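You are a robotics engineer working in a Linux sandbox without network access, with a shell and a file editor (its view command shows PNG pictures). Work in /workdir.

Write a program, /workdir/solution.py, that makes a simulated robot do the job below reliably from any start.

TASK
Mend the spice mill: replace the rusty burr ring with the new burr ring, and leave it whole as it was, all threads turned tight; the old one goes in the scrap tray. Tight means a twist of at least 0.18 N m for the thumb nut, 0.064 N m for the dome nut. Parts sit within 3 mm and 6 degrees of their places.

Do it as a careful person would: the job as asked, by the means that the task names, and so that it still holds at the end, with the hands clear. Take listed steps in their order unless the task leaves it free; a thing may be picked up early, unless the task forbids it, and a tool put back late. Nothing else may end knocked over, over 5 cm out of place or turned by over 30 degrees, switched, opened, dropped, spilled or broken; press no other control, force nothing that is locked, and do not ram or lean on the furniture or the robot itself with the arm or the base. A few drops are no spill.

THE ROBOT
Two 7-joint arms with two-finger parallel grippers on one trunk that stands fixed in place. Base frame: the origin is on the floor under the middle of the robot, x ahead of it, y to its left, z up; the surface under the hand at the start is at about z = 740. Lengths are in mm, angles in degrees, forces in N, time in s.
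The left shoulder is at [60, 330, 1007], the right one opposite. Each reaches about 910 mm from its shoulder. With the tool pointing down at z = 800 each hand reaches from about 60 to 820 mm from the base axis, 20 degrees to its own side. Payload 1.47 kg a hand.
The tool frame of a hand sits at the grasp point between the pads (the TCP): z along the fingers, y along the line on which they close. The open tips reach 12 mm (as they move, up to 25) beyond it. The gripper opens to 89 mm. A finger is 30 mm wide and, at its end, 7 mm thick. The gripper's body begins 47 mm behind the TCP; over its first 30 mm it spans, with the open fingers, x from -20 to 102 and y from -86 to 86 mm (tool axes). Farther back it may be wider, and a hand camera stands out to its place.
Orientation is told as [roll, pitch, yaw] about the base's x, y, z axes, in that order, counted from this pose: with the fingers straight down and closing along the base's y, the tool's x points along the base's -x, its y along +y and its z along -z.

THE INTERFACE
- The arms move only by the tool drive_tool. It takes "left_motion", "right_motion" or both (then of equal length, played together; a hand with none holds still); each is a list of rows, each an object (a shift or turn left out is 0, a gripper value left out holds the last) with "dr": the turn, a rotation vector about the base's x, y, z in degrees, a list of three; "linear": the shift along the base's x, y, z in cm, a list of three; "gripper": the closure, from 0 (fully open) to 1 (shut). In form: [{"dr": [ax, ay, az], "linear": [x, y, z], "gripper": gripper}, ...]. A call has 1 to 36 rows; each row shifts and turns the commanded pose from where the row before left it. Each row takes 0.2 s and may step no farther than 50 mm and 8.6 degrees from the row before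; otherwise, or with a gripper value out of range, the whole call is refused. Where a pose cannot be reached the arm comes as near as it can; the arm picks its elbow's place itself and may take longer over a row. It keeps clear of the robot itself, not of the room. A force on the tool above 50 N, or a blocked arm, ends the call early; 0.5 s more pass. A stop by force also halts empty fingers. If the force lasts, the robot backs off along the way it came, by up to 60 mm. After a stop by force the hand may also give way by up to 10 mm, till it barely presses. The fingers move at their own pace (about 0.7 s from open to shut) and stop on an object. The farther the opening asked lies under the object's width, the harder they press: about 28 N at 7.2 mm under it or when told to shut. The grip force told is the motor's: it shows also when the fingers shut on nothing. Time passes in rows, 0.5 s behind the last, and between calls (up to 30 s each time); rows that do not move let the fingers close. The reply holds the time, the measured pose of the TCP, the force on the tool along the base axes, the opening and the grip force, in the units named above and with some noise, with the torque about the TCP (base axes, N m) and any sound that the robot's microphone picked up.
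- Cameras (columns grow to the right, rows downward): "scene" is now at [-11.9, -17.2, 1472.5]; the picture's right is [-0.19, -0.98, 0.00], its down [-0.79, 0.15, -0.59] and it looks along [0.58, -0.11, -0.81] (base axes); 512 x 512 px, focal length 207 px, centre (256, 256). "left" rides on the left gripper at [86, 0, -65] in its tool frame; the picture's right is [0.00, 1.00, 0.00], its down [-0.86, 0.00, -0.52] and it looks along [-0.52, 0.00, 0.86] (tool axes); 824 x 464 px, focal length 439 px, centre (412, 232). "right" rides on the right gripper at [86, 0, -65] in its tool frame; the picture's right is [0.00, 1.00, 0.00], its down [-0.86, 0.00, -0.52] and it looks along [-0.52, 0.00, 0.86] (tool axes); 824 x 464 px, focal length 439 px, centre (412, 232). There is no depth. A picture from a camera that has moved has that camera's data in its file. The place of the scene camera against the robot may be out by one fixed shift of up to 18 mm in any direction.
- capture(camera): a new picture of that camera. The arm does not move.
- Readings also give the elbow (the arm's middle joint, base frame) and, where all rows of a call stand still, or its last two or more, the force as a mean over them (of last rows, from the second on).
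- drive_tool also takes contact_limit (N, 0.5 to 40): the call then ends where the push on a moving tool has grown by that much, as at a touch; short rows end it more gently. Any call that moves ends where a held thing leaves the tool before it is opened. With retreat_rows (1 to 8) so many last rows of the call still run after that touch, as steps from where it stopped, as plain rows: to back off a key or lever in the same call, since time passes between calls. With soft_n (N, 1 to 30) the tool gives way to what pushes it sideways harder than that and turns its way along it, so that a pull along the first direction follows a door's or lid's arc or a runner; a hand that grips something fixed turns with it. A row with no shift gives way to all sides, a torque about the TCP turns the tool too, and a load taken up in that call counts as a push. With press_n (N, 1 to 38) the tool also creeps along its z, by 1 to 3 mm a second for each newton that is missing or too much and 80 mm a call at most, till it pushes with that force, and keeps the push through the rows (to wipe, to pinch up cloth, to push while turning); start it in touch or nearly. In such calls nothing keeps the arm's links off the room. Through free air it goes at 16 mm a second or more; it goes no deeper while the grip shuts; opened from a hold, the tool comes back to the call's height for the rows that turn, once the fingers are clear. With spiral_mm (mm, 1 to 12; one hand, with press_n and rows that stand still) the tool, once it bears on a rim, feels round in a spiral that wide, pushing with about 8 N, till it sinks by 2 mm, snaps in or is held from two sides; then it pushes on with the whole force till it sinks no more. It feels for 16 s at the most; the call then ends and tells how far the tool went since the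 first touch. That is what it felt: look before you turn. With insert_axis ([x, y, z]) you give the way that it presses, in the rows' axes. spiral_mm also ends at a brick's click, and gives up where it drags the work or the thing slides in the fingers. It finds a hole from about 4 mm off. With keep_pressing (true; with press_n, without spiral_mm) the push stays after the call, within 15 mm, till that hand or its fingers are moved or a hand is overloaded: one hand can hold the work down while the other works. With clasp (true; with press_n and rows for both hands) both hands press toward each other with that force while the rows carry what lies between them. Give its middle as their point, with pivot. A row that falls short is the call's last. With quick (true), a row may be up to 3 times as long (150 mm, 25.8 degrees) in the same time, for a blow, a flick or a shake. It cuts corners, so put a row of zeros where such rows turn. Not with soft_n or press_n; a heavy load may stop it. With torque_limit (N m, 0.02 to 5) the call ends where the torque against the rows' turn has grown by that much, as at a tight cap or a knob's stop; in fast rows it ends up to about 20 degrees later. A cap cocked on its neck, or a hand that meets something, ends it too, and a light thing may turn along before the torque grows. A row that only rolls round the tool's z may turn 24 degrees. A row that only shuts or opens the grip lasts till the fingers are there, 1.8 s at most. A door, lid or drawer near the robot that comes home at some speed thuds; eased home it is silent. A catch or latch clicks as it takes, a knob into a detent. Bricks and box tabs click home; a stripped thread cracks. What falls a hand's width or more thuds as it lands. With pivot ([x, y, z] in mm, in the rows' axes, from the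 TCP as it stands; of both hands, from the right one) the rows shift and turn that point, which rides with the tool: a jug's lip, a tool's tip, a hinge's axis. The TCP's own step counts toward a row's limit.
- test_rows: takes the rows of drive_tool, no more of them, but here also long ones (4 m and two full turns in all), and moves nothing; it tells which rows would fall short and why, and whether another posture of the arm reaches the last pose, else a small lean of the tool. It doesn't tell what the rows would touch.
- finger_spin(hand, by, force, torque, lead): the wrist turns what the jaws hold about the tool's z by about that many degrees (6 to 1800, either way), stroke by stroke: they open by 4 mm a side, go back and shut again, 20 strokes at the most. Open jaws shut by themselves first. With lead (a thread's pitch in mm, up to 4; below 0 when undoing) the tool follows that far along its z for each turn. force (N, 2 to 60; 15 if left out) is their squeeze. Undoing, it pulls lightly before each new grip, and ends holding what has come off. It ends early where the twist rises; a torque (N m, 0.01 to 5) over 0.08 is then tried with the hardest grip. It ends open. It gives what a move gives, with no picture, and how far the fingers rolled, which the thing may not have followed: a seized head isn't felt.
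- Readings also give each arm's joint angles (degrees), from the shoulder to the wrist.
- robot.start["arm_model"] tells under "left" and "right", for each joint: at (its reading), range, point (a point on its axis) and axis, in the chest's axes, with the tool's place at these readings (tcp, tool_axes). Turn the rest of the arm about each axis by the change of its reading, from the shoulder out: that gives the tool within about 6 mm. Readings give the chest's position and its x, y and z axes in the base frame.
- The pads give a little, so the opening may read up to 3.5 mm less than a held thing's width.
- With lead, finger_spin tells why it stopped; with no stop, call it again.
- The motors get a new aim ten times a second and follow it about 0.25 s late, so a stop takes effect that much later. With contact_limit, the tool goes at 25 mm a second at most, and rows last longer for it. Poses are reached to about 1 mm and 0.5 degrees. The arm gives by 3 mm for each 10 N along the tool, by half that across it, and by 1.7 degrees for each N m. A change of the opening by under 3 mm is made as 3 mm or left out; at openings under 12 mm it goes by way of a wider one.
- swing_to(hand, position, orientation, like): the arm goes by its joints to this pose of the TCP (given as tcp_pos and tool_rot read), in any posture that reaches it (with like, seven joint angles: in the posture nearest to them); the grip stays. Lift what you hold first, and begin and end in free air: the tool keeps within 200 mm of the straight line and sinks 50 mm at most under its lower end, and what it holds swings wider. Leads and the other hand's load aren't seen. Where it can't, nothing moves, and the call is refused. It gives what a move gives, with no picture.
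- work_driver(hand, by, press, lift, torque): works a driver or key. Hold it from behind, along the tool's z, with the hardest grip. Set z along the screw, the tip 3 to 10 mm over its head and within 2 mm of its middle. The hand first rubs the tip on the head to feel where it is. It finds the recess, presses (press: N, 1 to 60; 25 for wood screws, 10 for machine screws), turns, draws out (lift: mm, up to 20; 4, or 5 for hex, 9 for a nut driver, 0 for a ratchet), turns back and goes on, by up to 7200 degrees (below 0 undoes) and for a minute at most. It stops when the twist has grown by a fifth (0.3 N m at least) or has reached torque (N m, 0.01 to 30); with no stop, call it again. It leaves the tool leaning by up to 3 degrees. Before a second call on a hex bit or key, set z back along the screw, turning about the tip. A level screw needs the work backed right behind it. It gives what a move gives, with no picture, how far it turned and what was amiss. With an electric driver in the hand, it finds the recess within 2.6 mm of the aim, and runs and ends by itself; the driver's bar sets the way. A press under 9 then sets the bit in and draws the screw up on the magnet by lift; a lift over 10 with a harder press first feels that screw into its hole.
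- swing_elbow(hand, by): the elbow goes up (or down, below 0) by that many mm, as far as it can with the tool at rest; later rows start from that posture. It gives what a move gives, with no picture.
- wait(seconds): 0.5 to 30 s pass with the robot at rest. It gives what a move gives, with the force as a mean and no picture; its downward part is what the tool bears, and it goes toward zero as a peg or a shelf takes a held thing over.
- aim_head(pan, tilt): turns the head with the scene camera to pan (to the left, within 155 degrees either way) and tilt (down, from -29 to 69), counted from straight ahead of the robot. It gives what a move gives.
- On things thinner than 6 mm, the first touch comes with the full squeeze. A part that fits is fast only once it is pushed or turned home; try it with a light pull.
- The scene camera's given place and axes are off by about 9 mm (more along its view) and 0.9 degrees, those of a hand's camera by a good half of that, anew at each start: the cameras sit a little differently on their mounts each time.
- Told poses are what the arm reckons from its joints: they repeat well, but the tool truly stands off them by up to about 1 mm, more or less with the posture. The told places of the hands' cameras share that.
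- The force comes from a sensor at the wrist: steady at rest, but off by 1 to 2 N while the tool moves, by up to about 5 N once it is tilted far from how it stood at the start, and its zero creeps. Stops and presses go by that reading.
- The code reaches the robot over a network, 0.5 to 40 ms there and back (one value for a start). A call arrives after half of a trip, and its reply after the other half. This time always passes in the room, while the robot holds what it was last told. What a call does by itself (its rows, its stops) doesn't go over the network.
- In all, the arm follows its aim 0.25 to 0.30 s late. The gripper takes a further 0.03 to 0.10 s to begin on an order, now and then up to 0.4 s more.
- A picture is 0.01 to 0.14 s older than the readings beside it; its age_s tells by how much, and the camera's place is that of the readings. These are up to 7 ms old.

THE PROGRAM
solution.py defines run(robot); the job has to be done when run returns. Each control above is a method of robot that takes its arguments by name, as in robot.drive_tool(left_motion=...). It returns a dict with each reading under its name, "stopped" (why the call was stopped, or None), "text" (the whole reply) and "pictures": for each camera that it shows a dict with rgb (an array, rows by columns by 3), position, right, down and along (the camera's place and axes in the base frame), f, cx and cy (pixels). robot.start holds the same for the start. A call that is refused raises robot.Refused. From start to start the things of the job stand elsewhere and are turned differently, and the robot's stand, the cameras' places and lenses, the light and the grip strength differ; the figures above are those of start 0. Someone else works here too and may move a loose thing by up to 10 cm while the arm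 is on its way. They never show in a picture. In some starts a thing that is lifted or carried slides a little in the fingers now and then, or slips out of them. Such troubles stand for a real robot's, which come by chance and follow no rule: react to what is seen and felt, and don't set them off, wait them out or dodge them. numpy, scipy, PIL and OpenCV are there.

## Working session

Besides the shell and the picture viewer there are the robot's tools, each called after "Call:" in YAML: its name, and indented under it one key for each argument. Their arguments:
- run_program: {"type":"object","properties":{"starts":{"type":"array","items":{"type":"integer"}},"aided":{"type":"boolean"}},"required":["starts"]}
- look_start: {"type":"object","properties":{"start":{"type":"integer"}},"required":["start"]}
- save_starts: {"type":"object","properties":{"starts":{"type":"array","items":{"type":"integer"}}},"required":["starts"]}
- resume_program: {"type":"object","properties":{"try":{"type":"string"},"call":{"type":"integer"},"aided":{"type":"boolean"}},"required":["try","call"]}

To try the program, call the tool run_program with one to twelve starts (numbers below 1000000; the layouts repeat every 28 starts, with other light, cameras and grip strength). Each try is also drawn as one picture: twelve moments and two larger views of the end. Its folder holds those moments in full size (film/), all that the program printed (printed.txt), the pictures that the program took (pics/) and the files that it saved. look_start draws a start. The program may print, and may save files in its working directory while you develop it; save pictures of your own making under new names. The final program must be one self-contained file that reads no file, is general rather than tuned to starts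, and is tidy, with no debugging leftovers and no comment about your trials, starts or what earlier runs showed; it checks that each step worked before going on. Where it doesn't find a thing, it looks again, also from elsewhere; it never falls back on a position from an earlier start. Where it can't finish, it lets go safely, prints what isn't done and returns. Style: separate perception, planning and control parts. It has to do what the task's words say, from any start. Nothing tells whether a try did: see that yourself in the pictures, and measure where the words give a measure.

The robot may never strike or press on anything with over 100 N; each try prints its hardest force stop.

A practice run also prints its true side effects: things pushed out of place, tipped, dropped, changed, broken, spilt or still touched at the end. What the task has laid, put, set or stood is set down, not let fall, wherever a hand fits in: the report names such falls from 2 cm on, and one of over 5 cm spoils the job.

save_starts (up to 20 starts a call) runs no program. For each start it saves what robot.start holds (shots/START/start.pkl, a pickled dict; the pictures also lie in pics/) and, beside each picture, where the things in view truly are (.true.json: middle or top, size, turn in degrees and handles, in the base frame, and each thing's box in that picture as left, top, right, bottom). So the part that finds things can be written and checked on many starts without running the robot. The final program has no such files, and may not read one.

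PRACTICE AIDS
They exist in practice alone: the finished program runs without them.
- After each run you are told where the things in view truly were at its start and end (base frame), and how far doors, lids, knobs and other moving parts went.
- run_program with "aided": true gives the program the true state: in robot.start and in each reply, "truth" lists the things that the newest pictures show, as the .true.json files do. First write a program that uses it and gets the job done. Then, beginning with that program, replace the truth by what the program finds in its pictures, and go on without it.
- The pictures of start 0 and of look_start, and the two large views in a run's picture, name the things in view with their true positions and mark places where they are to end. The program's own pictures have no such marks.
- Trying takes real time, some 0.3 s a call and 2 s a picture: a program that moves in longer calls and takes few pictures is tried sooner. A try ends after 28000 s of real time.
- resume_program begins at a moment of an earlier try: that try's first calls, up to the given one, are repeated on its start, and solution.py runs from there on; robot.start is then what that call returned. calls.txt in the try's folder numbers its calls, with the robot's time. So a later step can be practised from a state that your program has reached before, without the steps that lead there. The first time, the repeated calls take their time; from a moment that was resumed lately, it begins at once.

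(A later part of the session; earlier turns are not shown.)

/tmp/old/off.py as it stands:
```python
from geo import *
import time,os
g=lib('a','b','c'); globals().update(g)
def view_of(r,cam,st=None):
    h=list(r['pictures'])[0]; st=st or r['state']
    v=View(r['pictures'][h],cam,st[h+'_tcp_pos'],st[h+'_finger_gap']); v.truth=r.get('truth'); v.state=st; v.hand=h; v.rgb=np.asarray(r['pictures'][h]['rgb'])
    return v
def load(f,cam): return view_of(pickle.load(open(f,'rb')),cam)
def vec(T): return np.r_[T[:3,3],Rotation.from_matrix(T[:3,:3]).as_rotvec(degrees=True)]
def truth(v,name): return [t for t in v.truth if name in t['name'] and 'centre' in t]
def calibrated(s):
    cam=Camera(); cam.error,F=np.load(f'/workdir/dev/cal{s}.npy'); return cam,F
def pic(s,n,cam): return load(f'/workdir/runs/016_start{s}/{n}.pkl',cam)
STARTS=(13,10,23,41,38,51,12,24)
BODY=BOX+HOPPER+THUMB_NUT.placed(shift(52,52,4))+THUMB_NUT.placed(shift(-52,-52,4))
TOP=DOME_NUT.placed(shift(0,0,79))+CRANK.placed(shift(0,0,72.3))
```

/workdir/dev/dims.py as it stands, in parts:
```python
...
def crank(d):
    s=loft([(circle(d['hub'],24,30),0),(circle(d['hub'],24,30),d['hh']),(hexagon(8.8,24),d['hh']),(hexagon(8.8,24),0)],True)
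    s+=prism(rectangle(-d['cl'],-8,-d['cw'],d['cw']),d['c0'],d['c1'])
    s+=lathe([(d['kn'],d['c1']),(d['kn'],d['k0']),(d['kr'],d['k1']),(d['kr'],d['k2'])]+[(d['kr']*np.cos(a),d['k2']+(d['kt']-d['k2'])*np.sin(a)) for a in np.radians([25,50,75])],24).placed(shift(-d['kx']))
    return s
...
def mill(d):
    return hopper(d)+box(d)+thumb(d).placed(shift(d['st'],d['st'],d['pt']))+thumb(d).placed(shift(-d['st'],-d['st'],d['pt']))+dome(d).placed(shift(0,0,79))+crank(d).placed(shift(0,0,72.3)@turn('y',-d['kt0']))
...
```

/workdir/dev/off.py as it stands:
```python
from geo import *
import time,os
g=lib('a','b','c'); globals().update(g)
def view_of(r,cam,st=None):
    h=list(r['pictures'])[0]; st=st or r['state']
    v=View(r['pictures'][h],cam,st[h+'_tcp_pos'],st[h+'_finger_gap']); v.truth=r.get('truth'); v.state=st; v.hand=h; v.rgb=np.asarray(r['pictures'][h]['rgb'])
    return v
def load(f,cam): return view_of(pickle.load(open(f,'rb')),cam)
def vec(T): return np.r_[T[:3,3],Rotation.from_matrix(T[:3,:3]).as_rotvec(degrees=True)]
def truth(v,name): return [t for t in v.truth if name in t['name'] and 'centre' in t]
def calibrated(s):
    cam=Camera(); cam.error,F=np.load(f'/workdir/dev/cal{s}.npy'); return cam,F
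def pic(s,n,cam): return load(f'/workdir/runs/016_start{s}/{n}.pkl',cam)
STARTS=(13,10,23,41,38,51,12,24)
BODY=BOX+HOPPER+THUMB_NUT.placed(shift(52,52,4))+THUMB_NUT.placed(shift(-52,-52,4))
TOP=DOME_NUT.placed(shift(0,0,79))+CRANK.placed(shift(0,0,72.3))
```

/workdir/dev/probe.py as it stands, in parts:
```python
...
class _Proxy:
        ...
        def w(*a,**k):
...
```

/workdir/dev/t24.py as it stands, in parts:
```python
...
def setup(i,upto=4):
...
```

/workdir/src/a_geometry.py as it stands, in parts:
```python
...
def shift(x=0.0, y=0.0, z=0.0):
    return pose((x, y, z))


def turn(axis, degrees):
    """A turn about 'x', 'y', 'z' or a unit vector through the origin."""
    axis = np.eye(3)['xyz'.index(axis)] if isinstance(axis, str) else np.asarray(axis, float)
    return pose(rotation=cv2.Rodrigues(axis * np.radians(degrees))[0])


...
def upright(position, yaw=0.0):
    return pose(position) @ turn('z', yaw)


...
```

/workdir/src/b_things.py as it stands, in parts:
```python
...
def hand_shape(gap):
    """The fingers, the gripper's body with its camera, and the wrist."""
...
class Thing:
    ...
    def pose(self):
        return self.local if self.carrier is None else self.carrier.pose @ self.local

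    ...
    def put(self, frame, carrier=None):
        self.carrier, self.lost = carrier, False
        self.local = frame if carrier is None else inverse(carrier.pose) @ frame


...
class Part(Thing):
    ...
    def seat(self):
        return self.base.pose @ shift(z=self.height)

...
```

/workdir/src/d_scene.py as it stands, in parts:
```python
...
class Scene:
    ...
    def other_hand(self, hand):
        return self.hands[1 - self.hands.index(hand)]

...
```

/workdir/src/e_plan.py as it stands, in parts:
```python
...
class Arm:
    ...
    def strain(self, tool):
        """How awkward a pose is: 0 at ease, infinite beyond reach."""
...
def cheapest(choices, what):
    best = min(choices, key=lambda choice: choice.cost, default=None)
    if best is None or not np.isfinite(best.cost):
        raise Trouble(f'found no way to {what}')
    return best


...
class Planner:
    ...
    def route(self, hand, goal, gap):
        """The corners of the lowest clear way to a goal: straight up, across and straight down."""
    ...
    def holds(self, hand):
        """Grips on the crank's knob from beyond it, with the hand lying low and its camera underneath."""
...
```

```bash
cd /workdir/dev; cat > t25.py <<'EOF'
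from t24 import *
rng=np.random.default_rng(0)
for i in (0,1,2,4,5,8,11,15,16,19,20,21,22,26,27):
    sc,pl,m=setup(i,0); w=pl.worker; h=sc.other_hand(w); h.pose=h.aim=h.arm.home; out=collections.Counter()
    for k in range(12):
        sc.mill.put(upright(m+[*rng.normal(0,2,2),0],rng.normal(0,0.5)))
        sc.crank.put(sc.crank.seat@turn('z',rng.uniform(-5,5)),sc.spindle)
        w.pose=w.aim=sc.crank.pose@sc.crank.grips[0]@shift(rng.normal(0,1.5)); w.shape=hand_shape(14)
        c=cheapest(pl.holds(h),''); tool=c.tool
        for back in (70,85,100):
            try: r=pl.route(h,tool@shift(z=-back),50); out[back]+=np.isfinite(h.arm.strain(tool@shift(z=-back)))
            except Trouble: pass
    print(i,m[:2],'%.1f'%c.cost,dict(out),flush=True)
EOF
python t25.py
```

```text
0 [555. -30.] 0.5 {70: np.int64(12), 85: np.int64(12), 100: np.int64(12)}
1 [555.  20.] 0.2 {70: np.int64(12), 85: np.int64(12), 100: np.int64(12)}
2 [555. 170.] 0.0 {70: np.int64(12), 85: np.int64(12), 100: np.int64(12)}
4 [655. -30.] 0.0 {70: np.int64(12), 85: np.int64(12), 100: np.int64(12)}
5 [605. 170.] 0.0 {70: np.int64(12), 85: np.int64(12), 100: np.int64(12)}
8 [655. 170.] 0.0 {70: np.int64(12), 85: np.int64(12), 100: np.int64(12)}
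11 [655. -30.] 0.0 {70: np.int64(12), 85: np.int64(12), 100: np.int64(12)}
15 [505. 170.] 0.0 {70: np.int64(12), 85: np.int64(12), 100: np.int64(12)}
16 [705. 170.] 0.3 {70: np.int64(12), 85: np.int64(12), 100: np.int64(12)}
19 [655. -30.] 0.0 {70: np.int64(12), 85: np.int64(12), 100: np.int64(12)}
20 [555.  20.] 0.4 {70: np.int64(12), 85: np.int64(12), 100: np.int64(12)}
21 [555. 120.] 0.0 {70: np.int64(12), 85: np.int64(12), 100: np.int64(12)}
22 [505.  70.] 0.2 {70: np.int64(12), 85: np.int64(12), 100: np.int64(12)}
26 [655.  70.] 0.1 {70: np.int64(12), 85: np.int64(12), 100: np.int64(12)}
27 [555.  20.] 0.2 {70: np.int64(12), 85: np.int64(12), 100: np.int64(12)}
```

```bash
cd /workdir; ls; wc -l src/*.py; cat build.sh; diff -rq src dev/src_024
```

```text
__pycache__
build.sh
dev
pics
runs
shots
solution.py
src
start0
   202 src/a_geometry.py
   239 src/b_things.py
   390 src/c_vision.py
   358 src/d_scene.py
   429 src/e_plan.py
   344 src/f_control.py
   538 src/g_job.py
  2500 total
#!/bin/bash
# build.sh [final | probe | replay FOLDER CALLS]
cd /workdir; cat src/*.py > solution.py
if [ "$1" = replay ]; then echo "_REPLAY=('/workdir/runs/$2',$3)" >> solution.py; fi
if [ "$1" = drops ]; then echo "_DROPS=$2" >> solution.py; fi
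if [ "$1" != final ]; then cat dev/probe.py >> solution.py; fi
python -m py_compile solution.py && wc -l solution.py
Files src/a_geometry.py and dev/src_024/a_geometry.py differ
Files src/b_things.py and dev/src_024/b_things.py differ
Files src/d_scene.py and dev/src_024/d_scene.py differ
Files src/e_plan.py and dev/src_024/e_plan.py differ
Files src/g_job.py and dev/src_024/g_job.py differ
```

```bash
cd /workdir; diff -u <(cat dev/src_024/*.py) <(cat src/*.py) | head -500
```

```text
--- /dev/fd/63	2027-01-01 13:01:18.014979806 +0000
+++ /dev/fd/62	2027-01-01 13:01:18.014979806 +0000
@@ -4,6 +4,7 @@
 Lengths are in mm, angles in degrees, forces in N; poses are 4 x 4 matrices.
 """
 import collections
+import contextlib
 import functools
 import itertools
 
@@ -115,6 +116,16 @@
     return np.array([[x1, y0], [x1, y1], [x0, y1], [x0, y0]], float)
 
 
+def lattice(parts):
+    """The weights of a triangle's corners for points that cut each of its sides into so many parts."""
+    return np.array([(i, j, parts - i - j) for i in range(parts + 1) for j in range(parts + 1 - i)]) / parts
+
+
+def thinned(points, cell):
+    """The first of the points in each cell of a size."""
+    return points[np.unique(np.floor(points / cell).astype(int), axis=0, return_index=True)[1]]
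+
+
 class Shape:
     """A surface of flat faces, with each edge and the normals of the two faces that meet in it."""
 
@@ -141,10 +152,15 @@
     def points(self):
         """Points all over the surface, at most about 8 mm apart."""
-        weights = np.array([(i, j, 12 - i - j) for i in range(13) for j in range(13 - i)]) / 12
-        points = (weights @ self.triangles).reshape(-1, 3)
-        points = points[np.argsort(-np.linalg.norm(points - self.middle, axis=1))]
-        return points[np.unique(np.floor(points / [8, 8, 4]).astype(int), axis=0, return_index=True)[1]]
+        points = (lattice(12) @ self.triangles).reshape(-1, 3)
+        return thinned(points[np.argsort(-np.linalg.norm(points - self.middle, axis=1))], [8, 8, 4])
+
+    @functools.cached_property
+    def skin(self):
+        """Points all over the surface, at most about 3 mm apart."""
+        sides = np.linalg.norm(self.triangles - np.roll(self.triangles, 1, 1), axis=2)
+        parts = np.ceil(sides.max(1) / 2.5).astype(int)
+        return thinned(np.concatenate([(lattice(n) @ self.triangles[parts == n]).reshape(-1, 3) for n in set(parts)]), 1.0)
 
     def placed(self, frame):
         return Shape(apply(frame, self.triangles), apply(frame, self.edges), self.normals @ frame[:3, :3].T)
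@@ -268,15 +284,25 @@
     return float(np.interp(gap, [0, 14, 25, 36, 49, 67, 89], [24.3, 25.4, 25.1, 24.5, 23.2, 19.4, 12.2]))
 
 
+def finger_profile(gap):
+    """A finger's outer side as (y, z) in the tool's frame, from its knuckle to its tip."""
+    tip, inner, knuckle = tip_depth(gap), gap / 2 - 0.5, float(np.interp(gap, [30, 89], [68, 88]))
+    return np.array([(knuckle, -70), (knuckle, tip - 58), (inner + 18, tip - 42), (inner + 14, tip - 18),
+                     (inner + 8.5, tip - 17), (inner + 8.5, tip)])
+
+
 def finger_shape(gap):
     """Both fingers with their knuckles in the tool's frame."""
-    tip, inner, knuckle = tip_depth(gap), gap / 2 - 0.5, float(np.interp(gap, [30, 89], [68, 88]))
-    finger = loft([(rectangle(-15.5, 15.5, inner, outer), z) for outer, z in (
-        (knuckle, -70), (knuckle, tip - 58), (inner + 18, tip - 42), (inner + 14, tip - 18), (inner + 8.5, tip - 17),
-        (inner + 8.5, tip))])
+    finger = loft([(rectangle(-15.5, 15.5, gap / 2 - 0.5, outer), z) for outer, z in finger_profile(gap)])
     return finger + finger.placed(turn('z', 180))
 
 
+def room_for_fingers(points, gap):
+    """How far points in the tool's frame keep, at the least, from the fingers and from the space between them."""
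+    (x, y, z), (outer, depth) = points.T, finger_profile(gap).T
+    return np.max([np.abs(x) - 15.5, np.abs(y) - np.interp(z, depth, outer), z - depth[-1]], 0).min(initial=np.inf)
+
+
 @functools.lru_cache(None)
 def hand_shape(gap):
     """The fingers, the gripper's body with its camera, and the wrist."""
@@ -1023,7 +1049,7 @@
 
     def find_mill(self, view, centre):
         """Searches a view for the mill; its place is good only to the error of the camera."""
-        things, shape = self.body()
+        _, shape = self.body()
         level = np.array([*centre[:2], self.mill.pose[2, 3]])
         yaws = [turn('z', yaw_of(self.mill.pose) - 90) @ stance for stance in stances(shape, 180)]
         seen = best_of(search([view], shape, yaws, level, 350))
@@ -1269,7 +1295,8 @@
     """The heights to stay above. Ground that wasn't seen to be bare is taken to rise steeply."""
 
     def __init__(self, table, things, arm, other_hand=None):
-        self.table, self.arm = table, arm
+        self.table, self.things, self.arm = table, things, arm
+        self.nearby = {}
         self.bones = other_hand and other_hand.arm.bones(other_hand.pose)
         self.tight = table.tops(things + [other_hand] if other_hand else things)
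         self.loose = ndimage.maximum_filter(self.tight, 7)
@@ -1279,13 +1306,30 @@
         cells, heights = self.table.index(points), points[:, 2]
         return np.all(heights > np.maximum(self.loose[cells] + 9, self.doubt[cells]))
 
-    def hazard(self, points):
-        """How near to harm it is to bring these points down: 0 in the clear, infinite in a known thing."""
+    def hazard(self, points, measured=np.False_):
+        """How near to harm it is to bring these points down: 0 in the clear, infinite in a known thing.
+
+        Points whose room has been measured exactly may come closer than the map can tell.
+        """
         cells, heights = self.table.index(points), points[:, 2]
-        if np.any(heights < self.tight[cells] - 1.5):
+        within = heights < self.tight[cells] - 1.5
+        if np.any(within & ~measured):
             return np.inf
         close = (heights < self.loose[cells]) & (self.loose[cells] > self.table.height)
-        return max(np.max(self.doubt[cells] - heights), 0) / 14 + 0.6 * close.any()
+        return max(np.max(self.doubt[cells] - heights), 0) / 14 + 0.6 * close.any() + 3 * within.any()
+
+    @functools.cached_property
+    def skin(self):
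+        return np.concatenate([apply(thing.pose, thing.shape.skin) for thing in self.things])
+
+    def room(self, part, frame, tool):
+        """How far other things, but for the ground, keep from the fingers and from between them at a part in a frame."""
+        corners = apply(frame, part.shape.corners)
+        place = (*corners.mean(0)[:2].round(), corners[:, 2].min().round(1))
+        if place not in self.nearby:
+            offsets = self.skin - place
+            self.nearby[place] = self.skin[(np.abs(offsets).max(1) < 2 * part.shape.radius + 50) & (offsets[:, 2] > 2.5)]
+        return room_for_fingers(apply(inverse(tool), self.nearby[place]), part.opening)
 
     def crowding(self, tool):
         """How near the arm comes to the other one."""
@@ -1413,11 +1457,14 @@
 
     def grip_cost(self, hand, obstacles, part, frame, grip):
         """The cost of holding a part in a frame, to take it up from there or to leave it there."""
-        tool = frame @ grip
+        tool, body = frame @ grip, hand_shape(round(part.opening)).points
         cost = self.effort(hand, tool, HOVER / 2)
         if np.isfinite(cost):
-            cost += obstacles.crowding(tool) + obstacles.hazard(apply(tool, hand_shape(round(part.opening)).points))
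+            cost += obstacles.crowding(tool) + obstacles.hazard(apply(tool, body), measured=body[:, 2] > -25)
             cost += 3 * sum(distance(tool, failed) < 15 and angle_between(tool, failed) < 30 for failed in self.failed_grips)
+        if np.isfinite(cost):
+            room = obstacles.room(part, frame, tool)
+            cost += 0.6 * max(6 - room, 0) if room > 1 else np.inf
         return cost
 
     def grip_on_mill(self, part):
@@ -1462,7 +1509,7 @@
         handles = {(*handle[:3, 3].round(), round(yaw_of(handle) % 180 / 10)): handle
                    for handle in sorted(handles, key=lambda handle: -abs(handle[2, 1])) if abs(handle[2, 1]) < 0.35}
         for handle, half, skew, lean in itertools.product(handles.values(), (0, 180), (0, -25, 25), (0, -20, -30, 20, 40)):
-            for aside, depth in ((0, 17), (0, 22), (-8, 20), (8, 20)):
+            for aside, depth in ((0, 17), (0, 22), (-8, 20), (8, 20), (-12, 20), (12, 20)):
                 tool = pose(handle[:3, 3]) @ attitude(yaw_of(handle) + half + skew, lean) @ shift(lean / 4 + aside, 0, -depth)
                 tool = raised(tool, max(ground + 1.5 - apply(tool, fingers)[:, 2].min(), 0))
                 grip = inverse(part.pose) @ tool
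@@ -1482,6 +1529,17 @@
                 best = min(best, Choice(cost, hand, grip), key=lambda choice: choice.cost)
         return cheapest([best], f'take up the fallen {part.name}')
 
+    def neighbour_to_move(self, part):
+        """The nearest standing part that crowds a fallen one and can be taken up, with a hand and grip for it."""
+        scene = self.scene
+        gaps = {other: np.linalg.norm(apply(other.pose, other.shape.points) - part.centre, axis=1).min()
+                for other in scene.things(part, scene.old_ring) if other in scene.parts and not (other.carrier or other.fallen)}
+        for other in sorted(gaps, key=gaps.get):
+            with contextlib.suppress(Trouble):
+                if gaps[other] < part.shape.radius + 45:
+                    return other, self.grip_on_table(other)
+        raise Trouble(f'found no way to get at the fallen {part.name}')
+
     @staticmethod
     def most_upright(grip):
         """The most upright stance that leaning the hand can give a part in a grip."""
@@ -1543,10 +1601,12 @@
         return best
 
     def reserved(self, part):
-        """The room that a parked part has to leave for the rings and for the hopper."""
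-        scene, clouds = self.scene, []
+        """The room that a parked part has to leave round fallen parts, for the rings and for the hopper."""
+        scene = self.scene
         ring, hopper = scene.new_ring, scene.hopper
-        if not ring.mounted and part is not ring:
+        clouds = [other.centre + grid((64, 8), (64, 8), (0, 1)) for other in scene.things(part)
+                  if other.fallen and not other.carrier]
+        if not (ring.mounted or ring.fallen) and part is not ring:
             _, hand, grip = self.grip_on_table(ring, onward=True)
             clouds.append(apply(ring.pose @ grip, hand_shape(ring.opening).points))
         if scene.old_ring.mounted and hopper.mounted and part is not hopper:
@@ -1919,7 +1979,7 @@
         self.hands = [Hand(rig, 'left'), Hand(rig, 'right')]
         self.scene = scene = Scene(self.hands)
         self.planner = Planner(scene)
-        self.holder = self.last_looker = None
+        self.holder = self.last_looker = self.picked_up_at = None
         self.crank_yaw = 0.0
         upper_parts = [scene.dome_nut, scene.crank, *scene.thumb_nuts, scene.hopper]
         self.steps = [Step('look over the mill and the table', self.survey),
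@@ -1939,13 +1999,16 @@
             step = self.steps[0]
             if self.attempt(step):
                 self.steps.remove(step)
-            else:
-                failures[step] += 1
+                continue
+            failures[step] += 1
+            if failures[step] % 3 == 0:
+                self.attempt(Step('start the step afresh', self.put_back))
         if not self.steps:
             print('The mill is mended, and the rusty ring is in the scrap tray.')
             return
-        for _ in range(2):
-            self.attempt(Step('let go safely', self.let_go))
+        if self.scene.table:
+            for action in (self.park_loads, self.park_loads, self.put_back, self.clear_hands):
+                self.attempt(Step('let go safely', action))
         print('Not done:', '; '.join(step.name for step in self.steps))
 
     def attempt(self, step):
@@ -2056,6 +2119,7 @@
 
     def recover(self, part):
         """Finds a part that has fallen or was moved, and stands it upright."""
+        self.park_loads(part)
         for _ in range(16):
             if not (part.lost or part.fallen):
                 return
@@ -2071,13 +2135,23 @@
     def turn_over(self, part):
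         """Takes a fallen part up and leaves it in the open, as upright as the hand can turn it."""
         if part.carrier is None:
-            part.lost = True
-            choice = self.planner.grip_to_turn_over(part)
-            part.lost = False
+            try:
+                choice = self.planner.grip_to_turn_over(part)
+            except Trouble:
+                return self.make_room(part)
             self.pick_up(part, choice)
         self.park(part.carrier, part)
         part.lost = True
 
+    def make_room(self, part):
+        """Moves a neighbour away from a fallen part that can't be got at; that part is then looked at anew."""
+        try:
+            neighbour, choice = self.planner.neighbour_to_move(part)
+            self.pick_up(neighbour, choice)
+            self.park(choice.hand, neighbour)
+        finally:
+            part.lost = True
+
     def regain_mill(self, hand):
         hand.go(hand.arm.within_reach(raised(hand.aim, 1120 - hand.aim[2, 3])), slack=10)
         self.find_mill(hand)
@@ -2140,6 +2214,7 @@
     def free(self, part):
         """Takes a part off the mill and lifts it clear."""
         scene, planner = self.scene, self.planner
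+        self.picked_up_at = None
         if part is scene.dome_nut and not self.holder:
             self.steady_crank()
         if isinstance(part, Nut):
@@ -2200,6 +2275,11 @@
             shunned.append(place[:3, 3])
         raise Trouble(f'the {part.name} found no footing on the table')
 
+    def park_loads(self, kept=None):
+        for hand in self.hands:
+            if hand.load not in (None, kept):
+                self.park(hand, hand.load)
+
     def scrap(self, hand, ring):
         scene, tray = self.scene, self.scene.tray
         if tray.lost:
@@ -2249,8 +2329,19 @@
             part.lost = part.fallen = True
             raise Trouble(f'the {part.name} was not between the fingers')
         hand.take(part)
+        self.picked_up_at = tool
         hand.go(hand.arm.within_reach(raised(tool, HOVER / 2)), 8, slack=3)
 
+    def put_back(self):
+        """Returns a part to where it was picked up; it is then looked at anew, and taken in another way."""
+        for hand in self.hands:
+            if hand.load and self.picked_up_at is not None:
+                part, tool = hand.load, self.picked_up_at
+                self.travel(hand, raised(tool, HOVER))
+                if self.set_down(hand, tool):
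+                    self.planner.failed_grips.append(tool)
+                    part.lost = part.fallen = True
+
     def put_on(self, part):
         scene = self.scene
         self.recover(part)
@@ -2404,13 +2495,6 @@
         if self.holder:
             self.back_off_crank(self.holder)
 
-    def let_go(self):
-        for hand in self.hands:
-            if hand.load:
-                self.park(hand, hand.load)
-        if self.scene.table:
-            self.clear_hands()
-
 
 def run(robot):
     Job(robot).run()
```

```bash
cd /workdir; cat src/e_plan.py
```

```text
# ======================================================================================
# Planning: reach, clearance, routes, grips and places to put things down
# ======================================================================================

FULL_GAP = 88.8
HOVER = 45.0
DETOUR = 4.0
LEANS = [attitude(0, lean) for lean in range(-28, 63, 5)]


class Trouble(Exception):
    """A step didn't work out as planned."""


class Arm:
    """What an arm can reach, reckoned with its elbow up."""

    SPARE = 8.0

    def __init__(self, start, side):
        model = start['arm_model'][side]
        joints, axis = np.array(model['point'], float), np.array(model['tool_axes'][2], float)
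        self.shoulder = np.array(start['chest position'], float) + joints[0]
        self.upper, self.fore = np.linalg.norm(joints[3] - joints[0]), np.linalg.norm(joints[4] - joints[3])
        self.droop = np.degrees(np.arccos(abs(unit(joints[4] - joints[3]) @ model['axis'][4])))
        self.length = (model['tcp'] - joints[4]) @ axis
        self.offset = np.linalg.norm(model['tcp'] - joints[4] - self.length * axis)
        self.side = 1 if side == 'left' else -1
        self.home = self.facing([330, 420 * self.side, 1100], 180 - 120 * self.side)

    def azimuth(self, position):
        return bearing(np.asarray(position) - self.shoulder)

    def facing(self, position, roll, lean=0.0):
        """The tool at a position, with its wrist rolled from 0 to 360."""
        return pose(position) @ attitude(self.azimuth(position) + roll, lean)

    def wrist(self, tool):
        axis = tool[:3, 2]
        out = tool[:3, 3] - self.length * axis - self.shoulder
        return self.shoulder + out - self.offset * unit(out - (out @ axis) * axis)

    def elbow(self, tool):
        out = self.wrist(tool) - self.shoulder
        span, along = np.linalg.norm(out), unit(out)
        ahead = np.clip((span ** 2 + self.upper ** 2 - self.fore ** 2) / (2 * span), -self.upper, self.upper)
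        return self.shoulder + ahead * along + np.sqrt(self.upper ** 2 - ahead ** 2) * unit(UP - along[2] * along)

    def margin(self, tool):
        """How much farther the arm could stretch."""
        return self.upper + self.fore - np.linalg.norm(self.wrist(tool) - self.shoulder)

    def wrist_angles(self, tool):
        """The roll of the tool, from 0 to 360, and its bend from the forearm."""
        wrist = self.wrist(tool)
        forearm = apply(turn(heading(self.azimuth(wrist) + 90), self.droop), unit(wrist - self.elbow(tool)))
        hinge = np.cross(forearm, tool[:3, 2])
        return (np.degrees(np.arctan2(-hinge @ tool[:3, 0], hinge @ tool[:3, 1])) % 360,
                np.degrees(np.arccos(np.clip(forearm @ tool[:3, 2], -1, 1))))

    def within_reach(self, tool, most=25.0, spare=SPARE):
        """The tool, tipped about its pads toward the shoulder by as little as brings it within reach."""
        pads = pose((tool @ PADS)[:3, 3])
        axis = heading(self.azimuth(tool[:3, 3]) - 90)
        for tip in np.arange(0, most + 0.1, 0.5):
            tipped = pads @ turn(axis, tip) @ inverse(pads) @ tool
            if self.margin(tipped) >= spare:
                break
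        return tipped

    def strain(self, tool):
        """How awkward a pose is: 0 at ease, infinite beyond reach."""
        tipped = self.within_reach(tool, 4)
        margin, (roll, bend) = self.margin(tipped), self.wrist_angles(tipped)
        excess = np.array([(40 - margin) / (40 - self.SPARE), (margin - 380) / 100, (abs(roll - 180) - 125) / 40,
                           (35 - bend) / 27, (bend - 120) / 40])
        if excess.max() > 1:
            return np.inf
        return np.maximum(excess, 0).sum() + 2 * angle_between(tool, tipped)

    def bones(self, tool):
        """Points along the forearm and the hand."""
        joints = [self.elbow(tool), self.wrist(tool), *apply(tool, [[0, 0, -self.length], [0, 0, -60]])]
        return np.concatenate([np.linspace(first, second, 6) for first, second in zip(joints, joints[1:])])

    def path(self, start, goal, step):
        """Poses on the straight way to a goal; they turn the way round that the wrist allows, and keep it bent."""
        winding = [self.azimuth(self.wrist(tool)) + self.wrist_angles(tool)[0] for tool in (start, goal)]
        spin = wrap(yaw_of(goal) - yaw_of(start))
        spin += 360 * round((winding[1] - winding[0] - spin) / 360)
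        first, last = (turn('z', -yaw_of(tool)) @ pose(rotation=tool[:3, :3]) for tool in (start, goal))
        tip = np.radians(turn_between(first, last))
        count = int(np.ceil(max(1, distance(start, goal) / step, np.hypot(spin, np.degrees(np.linalg.norm(tip))) / 6.5)))
        poses = [upright(start[:3, 3] + share * (goal - start)[:3, 3], yaw_of(start) + share * spin)
                 @ nudge([0, 0, 0, *(share * tip)]) @ first for share in np.arange(1, count) / count]
        if abs(spin) > 60 and min(self.wrist_angles(tool)[1] for tool in poses) < 30:
            middle = poses[len(poses) // 2]
            middle = pose(middle[:3, 3]) @ attitude(yaw_of(middle))
            return self.path(start, middle, step) + self.path(middle, goal, step)
        return [self.within_reach(tool) if abs(spin) > 20 else tool for tool in poses] + [goal]


class Obstacles:
    """The heights to stay above. Ground that wasn't seen to be bare is taken to rise steeply."""

    def __init__(self, table, things, arm, other_hand=None):
        self.table, self.things, self.arm = table, things, arm
        self.nearby = {}
        self.bones = other_hand and other_hand.arm.bones(other_hand.pose)
        self.tight = table.tops(things + [other_hand] if other_hand else things)
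        self.loose = ndimage.maximum_filter(self.tight, 7)
        self.doubt = self.table.height + np.minimum(1.85 * self.table.strangeness, 280)

    def passable(self, points):
        cells, heights = self.table.index(points), points[:, 2]
        return np.all(heights > np.maximum(self.loose[cells] + 9, self.doubt[cells]))

    def hazard(self, points, measured=np.False_):
        """How near to harm it is to bring these points down: 0 in the clear, infinite in a known thing.

        Points whose room has been measured exactly may come closer than the map can tell.
        """
        cells, heights = self.table.index(points), points[:, 2]
        within = heights < self.tight[cells] - 1.5
        if np.any(within & ~measured):
            return np.inf
        close = (heights < self.loose[cells]) & (self.loose[cells] > self.table.height)
        return max(np.max(self.doubt[cells] - heights), 0) / 14 + 0.6 * close.any() + 3 * within.any()

    def skin(self):
        return np.concatenate([apply(thing.pose, thing.shape.skin) for thing in self.things])

    def room(self, part, frame, tool):
        """How far other things, but for the ground, keep from the fingers and from between them at a part in a frame."""
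        corners = apply(frame, part.shape.corners)
        place = (*corners.mean(0)[:2].round(), corners[:, 2].min().round(1))
        if place not in self.nearby:
            offsets = self.skin - place
            self.nearby[place] = self.skin[(np.abs(offsets).max(1) < 2 * part.shape.radius + 50) & (offsets[:, 2] > 2.5)]
        return room_for_fingers(apply(inverse(tool), self.nearby[place]), part.opening)

    def crowding(self, tool):
        """How near the arm comes to the other one."""
        if self.bones is None:
            return 0.0
        apart = np.linalg.norm(self.arm.bones(tool)[:, None] - self.bones, axis=2).min()
        return np.inf if apart < 130 else max(200 - apart, 0) / 25


Choice = collections.namedtuple('Choice', 'cost hand tool')
PosedHand = collections.namedtuple('PosedHand', 'arm pose shape')


def cheapest(choices, what):
    best = min(choices, key=lambda choice: choice.cost, default=None)
    if best is None or not np.isfinite(best.cost):
        raise Trouble(f'found no way to {what}')
    return best


def alike(frame, period):
    """The poses in which a thing of this period looks as it does in a frame."""
    return [frame @ turn('z', yaw) for yaw in range(0, 360, period or 30)]


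class Planner:
    """Chooses hands, poses and routes from what is known of the scene; moves nothing."""

    def __init__(self, scene):
        self.scene = scene
        self.worker = self.holding = None
        self.failed_grips = []

    def obstacles_now(self, hand):
        scene = self.scene
        return Obstacles(scene.table, scene.things(hand.load), hand.arm, scene.other_hand(hand))

    def obstacles_for(self, hand, part, other_hand=None):
        """What is in the way when a part is on the table; a ring is handled while the mill is bare."""
        scene = self.scene
        gone = [other for other in scene.parts if other.carrier and part.shape is RING]
        return Obstacles(scene.table, scene.things(part, *gone), hand.arm, other_hand)

    def route(self, hand, goal, gap):
        """The corners of the lowest clear way to a goal: straight up, across and straight down."""
        obstacles = self.obstacles_now(hand)
        body = hand_shape(round(gap)).points
        if hand.load:
            body = np.concatenate([body, apply(hand.load.local, hand.load.shape.points)])
        lowest = max(hand.aim[2, 3], goal[2, 3])
        for height in np.arange(lowest, max(lowest, self.scene.table.height + 420) + 1, 8):
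            up, over = (hand.arm.within_reach(raised(tool, height - tool[2, 3])) for tool in (hand.aim, goal))
            if all(obstacles.passable(apply(tool, body)) for tool in [up, *hand.arm.path(up, over, 12)]):
                return up, over, hand.arm.within_reach(goal)
        raise Trouble('found no clear way for the hand')

    def views_round_mill(self, hand):
        """Poses above the mill from which the hand's camera sees it from all round."""
        arm = hand.arm
        return [arm.facing(apply(self.scene.mill.pose, [0, 0, 160]), 180 + arm.side * roll, lean)
                for roll, lean in ((-135, 0), (-45, 0), (-30, 30), (45, 0), (120, 0))]

    def lookouts(self, hand, place, rolls, height):
        """Poses, at a height over a place or as much higher as is clear, from which the hand's camera sees it."""
        obstacles, body, tools = self.obstacles_now(hand), hand_shape(round(FULL_GAP)).points, []
        for roll in rolls:
            for rise in range(0, 160, 20):
                tool = hand.arm.within_reach(hand.arm.facing(place + (height + rise) * UP, roll), spare=30)
                if np.isfinite(hand.arm.strain(tool) + obstacles.crowding(tool)) and obstacles.passable(apply(tool, body)):
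                    tools.append(tool)
                    break
        return tools

    @staticmethod
    def effort(hand, tool, rise):
        """The cost of working at a pose and straight above it."""
        return max(hand.arm.strain(tool), hand.arm.strain(raised(tool, rise)))

    @staticmethod
    def reluctance(hand):
        """A hand whose camera is not yet calibrated is used only where it is clearly better."""
        return 0.0 if hand.camera.calibrated else 2.5

    def stroke_middle(self, hand, nut):
        """The tool on a seated nut, halfway through a stroke; at a stud it keeps its camera off the hopper."""
        position = apply(nut.seat, [0, 0, nut.grip_height])
        if nut is self.scene.dome_nut:
            return hand.arm.facing(position, 180)
        return pose(position) @ attitude(bearing(self.scene.mill.pose[:3, 3] - position))

    def stroke_end(self, hand, nut, way, height=0.0):
        """The tool at the anticlockwise (1) or clockwise (-1) end of a stroke, on a nut at a height over its seat."""
        return raised(self.stroke_middle(hand, nut), height) @ turn('z', -way * nut.span / 2)

    def nut_effort(self, hand, nut):
        return max(self.effort(hand, self.stroke_end(hand, nut, way), nut.turns + 4) for way in (-1, 1))

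    def thumb_nut_hand(self, nut):
        return cheapest((Choice(self.nut_effort(hand, nut) + self.reluctance(hand), hand, None)
                         for hand in self.scene.hands), f'reach a {nut.name}').hand

    def share_work(self):
        """Settles which hand works on the dome nut and the crank, and how the other one holds the crank's knob."""
        scene = self.scene
        grip = scene.crank.pose @ scene.crank.grips[0]
        choices = [Choice(max(self.nut_effort(worker, scene.dome_nut), self.effort(worker, grip, scene.crank.rise))
                          + self.reluctance(worker) + hold.cost, worker, PosedHand(holder.arm, hold.tool, hand_shape(24)))
                   for worker, holder in (scene.hands, scene.hands[::-1]) for hold in self.holds(holder)]
        _, self.worker, self.holding = cheapest(choices, 'hold the crank and turn the dome nut')

    def hands_for(self, part):
        """The hands that may work on a part at the mill."""
        if part.base is self.scene.spindle:
            return [self.worker]
        return [self.thumb_nut_hand(part)] if isinstance(part, Nut) else self.scene.hands

    def holds(self, hand):
        """Grips on the crank's knob from beyond it, with the hand lying low and its camera underneath."""
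        crank = self.scene.crank
        knob = pose(apply(crank.pose, KNOB))
        tools = [knob @ attitude(yaw_of(crank.pose) + hand.arm.side * -swing, -60) @ shift(z=-13)
                 for swing in (20, 0, 35)]
        return [Choice(0.5 * rank + max(hand.arm.strain(tool), hand.arm.strain(tool @ shift(z=-70))), hand, tool)
                for rank, tool in enumerate(tools)]

    def grip_cost(self, hand, obstacles, part, frame, grip):
        """The cost of holding a part in a frame, to take it up from there or to leave it there."""
        tool, body = frame @ grip, hand_shape(round(part.opening)).points
        cost = self.effort(hand, tool, HOVER / 2)
        if np.isfinite(cost):
            cost += obstacles.crowding(tool) + obstacles.hazard(apply(tool, body), measured=body[:, 2] > -25)
            cost += 3 * sum(distance(tool, failed) < 15 and angle_between(tool, failed) < 30 for failed in self.failed_grips)
        if np.isfinite(cost):
            room = obstacles.room(part, frame, tool)
            cost += 0.6 * max(6 - room, 0) if room > 1 else np.inf
        return cost

    def grip_on_mill(self, part):
        """The hand and the grip that lift a part off the mill and can take it to where it goes."""
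        scene = self.scene
        choices = [Choice(self.effort(hand, part.pose @ grip, part.rise) + self.reluctance(hand), hand, grip)
                   for hand in self.hands_for(part) for grip in part.grips]
        best = Choice(np.inf, None, None)
        for cost, hand, grip in sorted(choices, key=lambda choice: choice.cost):
            if cost >= best.cost:
                break
            if part is scene.old_ring:
                cost += min(spot.cost for spot in self.tray_spots(hand, grip))
            if part is scene.hopper:
                cost += max(self.parking(hand, part, grip, self.reserved(part)).cost - 4, 0)
            best = min(best, Choice(cost, hand, grip), key=lambda choice: choice.cost)
        return cheapest([best], f'take the {part.name} off the mill')

    def onward_effort(self, hand, part, grip):
        """The cost of bringing a part to its seat in a grip; a nut can be turned to suit the hand."""
        if isinstance(part, Nut):
            return 0.0
        return min(self.effort(hand, seat @ grip, part.rise)
                   for seat in alike(part.seat, 60 if part is self.scene.crank else part.period))

    def grip_on_table(self, part, onward=False):
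        """The hand and the grip that take a loose part up, to move it or to bring it onward to its seat."""
        choices = []
        for hand in self.hands_for(part):
            obstacles = self.obstacles_for(hand, part, self.scene.other_hand(hand) if part is self.scene.dome_nut else None)
            grips = [(grip, self.onward_effort(hand, part, grip) if onward else 0) for grip in part.grips]
            grips += [(grip, DETOUR if onward else 0) for grip in part.spare_grips]
            choices += [Choice(self.grip_cost(hand, obstacles, part, part.pose, grip) + cost + self.reluctance(hand),
                               hand, grip) for grip, cost in grips if np.isfinite(cost)]
        return cheapest(choices, f'take up the {part.name}')

    def handle_grips(self, part):
        """Grips on a fallen part, with their costs: the better, the more upright the hand can then turn it."""
        ground = apply(part.pose, part.shape.corners)[:, 2].min()
        fingers = finger_shape(part.widths[0]).corners
        handles = [frame @ handle.frame for frame in alike(part.pose, part.period) for handle in part.handles]
        handles = {(*handle[:3, 3].round(), round(yaw_of(handle) % 180 / 10)): handle
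                   for handle in sorted(handles, key=lambda handle: -abs(handle[2, 1])) if abs(handle[2, 1]) < 0.35}
        for handle, half, skew, lean in itertools.product(handles.values(), (0, 180), (0, -25, 25), (0, -20, -30, 20, 40)):
            for aside, depth in ((0, 17), (0, 22), (-8, 20), (8, 20), (-12, 20), (12, 20)):
                tool = pose(handle[:3, 3]) @ attitude(yaw_of(handle) + half + skew, lean) @ shift(lean / 4 + aside, 0, -depth)
                tool = raised(tool, max(ground + 1.5 - apply(tool, fingers)[:, 2].min(), 0))
                grip = inverse(part.pose) @ tool
                if part.passes_between_fingers(grip):
                    yield tilt_of(self.most_upright(grip)) / 8 + abs(skew) / 8 + abs(aside) / 8 + (depth - 17) / 5, grip

    def grip_to_turn_over(self, part):
        """The hand and the grip that take a fallen part up, to turn it upright or at least into the open."""
        best, grips = Choice(np.inf, None, None), sorted(self.handle_grips(part), key=lambda entry: entry[0])
        for hand in self.scene.hands:
            obstacles = self.obstacles_for(hand, part)
            for cost, grip in grips:
                cost += self.reluctance(hand)
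                if cost >= best.cost:
                    break
                cost += self.grip_cost(hand, obstacles, part, part.pose, grip)
                best = min(best, Choice(cost, hand, grip), key=lambda choice: choice.cost)
        return cheapest([best], f'take up the fallen {part.name}')

    def neighbour_to_move(self, part):
        """The nearest standing part that crowds a fallen one and can be taken up, with a hand and grip for it."""
        scene = self.scene
        gaps = {other: np.linalg.norm(apply(other.pose, other.shape.points) - part.centre, axis=1).min()
                for other in scene.things(part, scene.old_ring) if other in scene.parts and not (other.carrier or other.fallen)}
        for other in sorted(gaps, key=gaps.get):
            with contextlib.suppress(Trouble):
                if gaps[other] < part.shape.radius + 45:
                    return other, self.grip_on_table(other)
        raise Trouble(f'found no way to get at the fallen {part.name}')

    @staticmethod
    def most_upright(grip):
        """The most upright stance that leaning the hand can give a part in a grip."""
        return min((lean @ inverse(grip) for lean in LEANS), key=lambda frame: -frame[2, 2])

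    def ledge(self, hand, grip):
        """The tool's pose that stands the new ring on a free corner of the mill's box."""
        ring = self.scene.new_ring
        obstacles = self.obstacles_for(hand, ring)
        frames = [frame for ledge in LEDGES for frame in alike(self.scene.mill.pose @ shift(*ledge), 60)]
        return cheapest((Choice(self.grip_cost(hand, obstacles, ring, frame, grip) + frame[0, 3] / 100, hand, frame @ grip)
                         for frame in frames), 'stand the ring on the box').tool

    def tray_spots(self, hand, grip):
        """The ways to stand the old ring in the middle of the tray; each holds the tool's pose."""
        ring = self.scene.old_ring
        obstacles = self.obstacles_for(hand, ring)
        return [Choice(self.grip_cost(hand, obstacles, ring, frame, grip), hand, frame @ grip)
                for frame in alike(raised(self.scene.tray.pose, TRAY_FLOOR), 30)]

    def parking(self, hand, part, grip, reserved=(), shunned=()):
        """The best way to stand a part on bare table: far from its edge, below reserved points, off shunned places."""
        table, takers = self.scene.table, [taker.arm for taker in self.hands_for(part)]
        obstacles = self.obstacles_for(hand, part, self.holding if part is self.scene.dome_nut and not part.fallen else None)
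        ceiling = np.full(table.bare.shape, np.inf)
        for points in reserved:
            np.minimum.at(ceiling, table.index(points), points[:, 2] - 6)
        ceiling = ndimage.minimum_filter(ceiling, 5)
        stance = part.resting(np.eye(4))
        if part.fallen:
            stance = part.resting(self.most_upright(grip), apply(grip, hand_shape(round(part.opening)).corners))
        solid, grip = apply(stance, part.shape.points), stance @ grip
        width, length = np.sort(np.ptp(solid[:, :2], axis=0)) * [0.5, 1]
        apart = table.distance_from(obstacles.tight > table.height)
        room = np.minimum(table.room, apart + 12)
        fits = (table.room >= max(16, 0.4 * width)) & (apart >= width)
        places = table.cells[::2, ::2][fits[::2, ::2]]
        costs = (np.linalg.norm((places - self.scene.mill.pose[:3, 3])[:, :2], axis=1) / 150
                 + np.maximum(max(64 if part.fallen else 36, width) - room[table.index(places)], 0) / 10
                 + np.maximum(120 - table.inland[table.index(places)], 0) / 35)
        for place in shunned:
            costs[np.linalg.norm((places - place)[:, :2], axis=1) < 40] = np.inf
        best = Choice(np.inf, hand, None)
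        for k in np.argsort(costs):
            if costs[k] >= best.cost:
                break
            if hand.arm.margin(pose(places[k]) @ grip) < -25:
                continue
            if part.fallen and all(arm.margin(arm.facing(places[k] + 50 * UP, 180)) < 10 + length / 2 for arm in takers):
                continue
            for frame in alike(upright(places[k], yaw_of(self.scene.mill.pose)), 15 if width > 30 else 30):
                points = apply(frame, solid)
                if np.all(points[:, 2] < ceiling[table.index(points)]):
                    cost = costs[k] + obstacles.hazard(points) + abs(wrap(yaw_of(frame @ grip) - yaw_of(hand.aim))) / 400
                    if cost < best.cost:
                        cost += self.grip_cost(hand, obstacles, part, frame, grip)
                    if cost < best.cost:
                        best = Choice(cost, hand, frame @ grip)
        return best

    def reserved(self, part):
        """The room that a parked part has to leave round fallen parts, for the rings and for the hopper."""
        scene = self.scene
        ring, hopper = scene.new_ring, scene.hopper
        clouds = [other.centre + grid((64, 8), (64, 8), (0, 1)) for other in scene.things(part)
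                  if other.fallen and not other.carrier]
        if not (ring.mounted or ring.fallen) and part is not ring:
            _, hand, grip = self.grip_on_table(ring, onward=True)
            clouds.append(apply(ring.pose @ grip, hand_shape(ring.opening).points))
        if scene.old_ring.mounted and hopper.mounted and part is not hopper:
            _, hand, grip = self.grip_on_mill(hopper)
            tool = self.parking(hand, hopper, grip, clouds).tool
            clouds += [apply(tool @ inverse(grip), HOPPER.points), apply(tool, hand_shape(hopper.opening).points)]
            _, hand, grip = self.grip_on_mill(scene.old_ring)
            clouds.append(apply(cheapest(self.tray_spots(hand, grip), 'reach the tray').tool, hand_shape(ring.opening).points))
        return clouds
```

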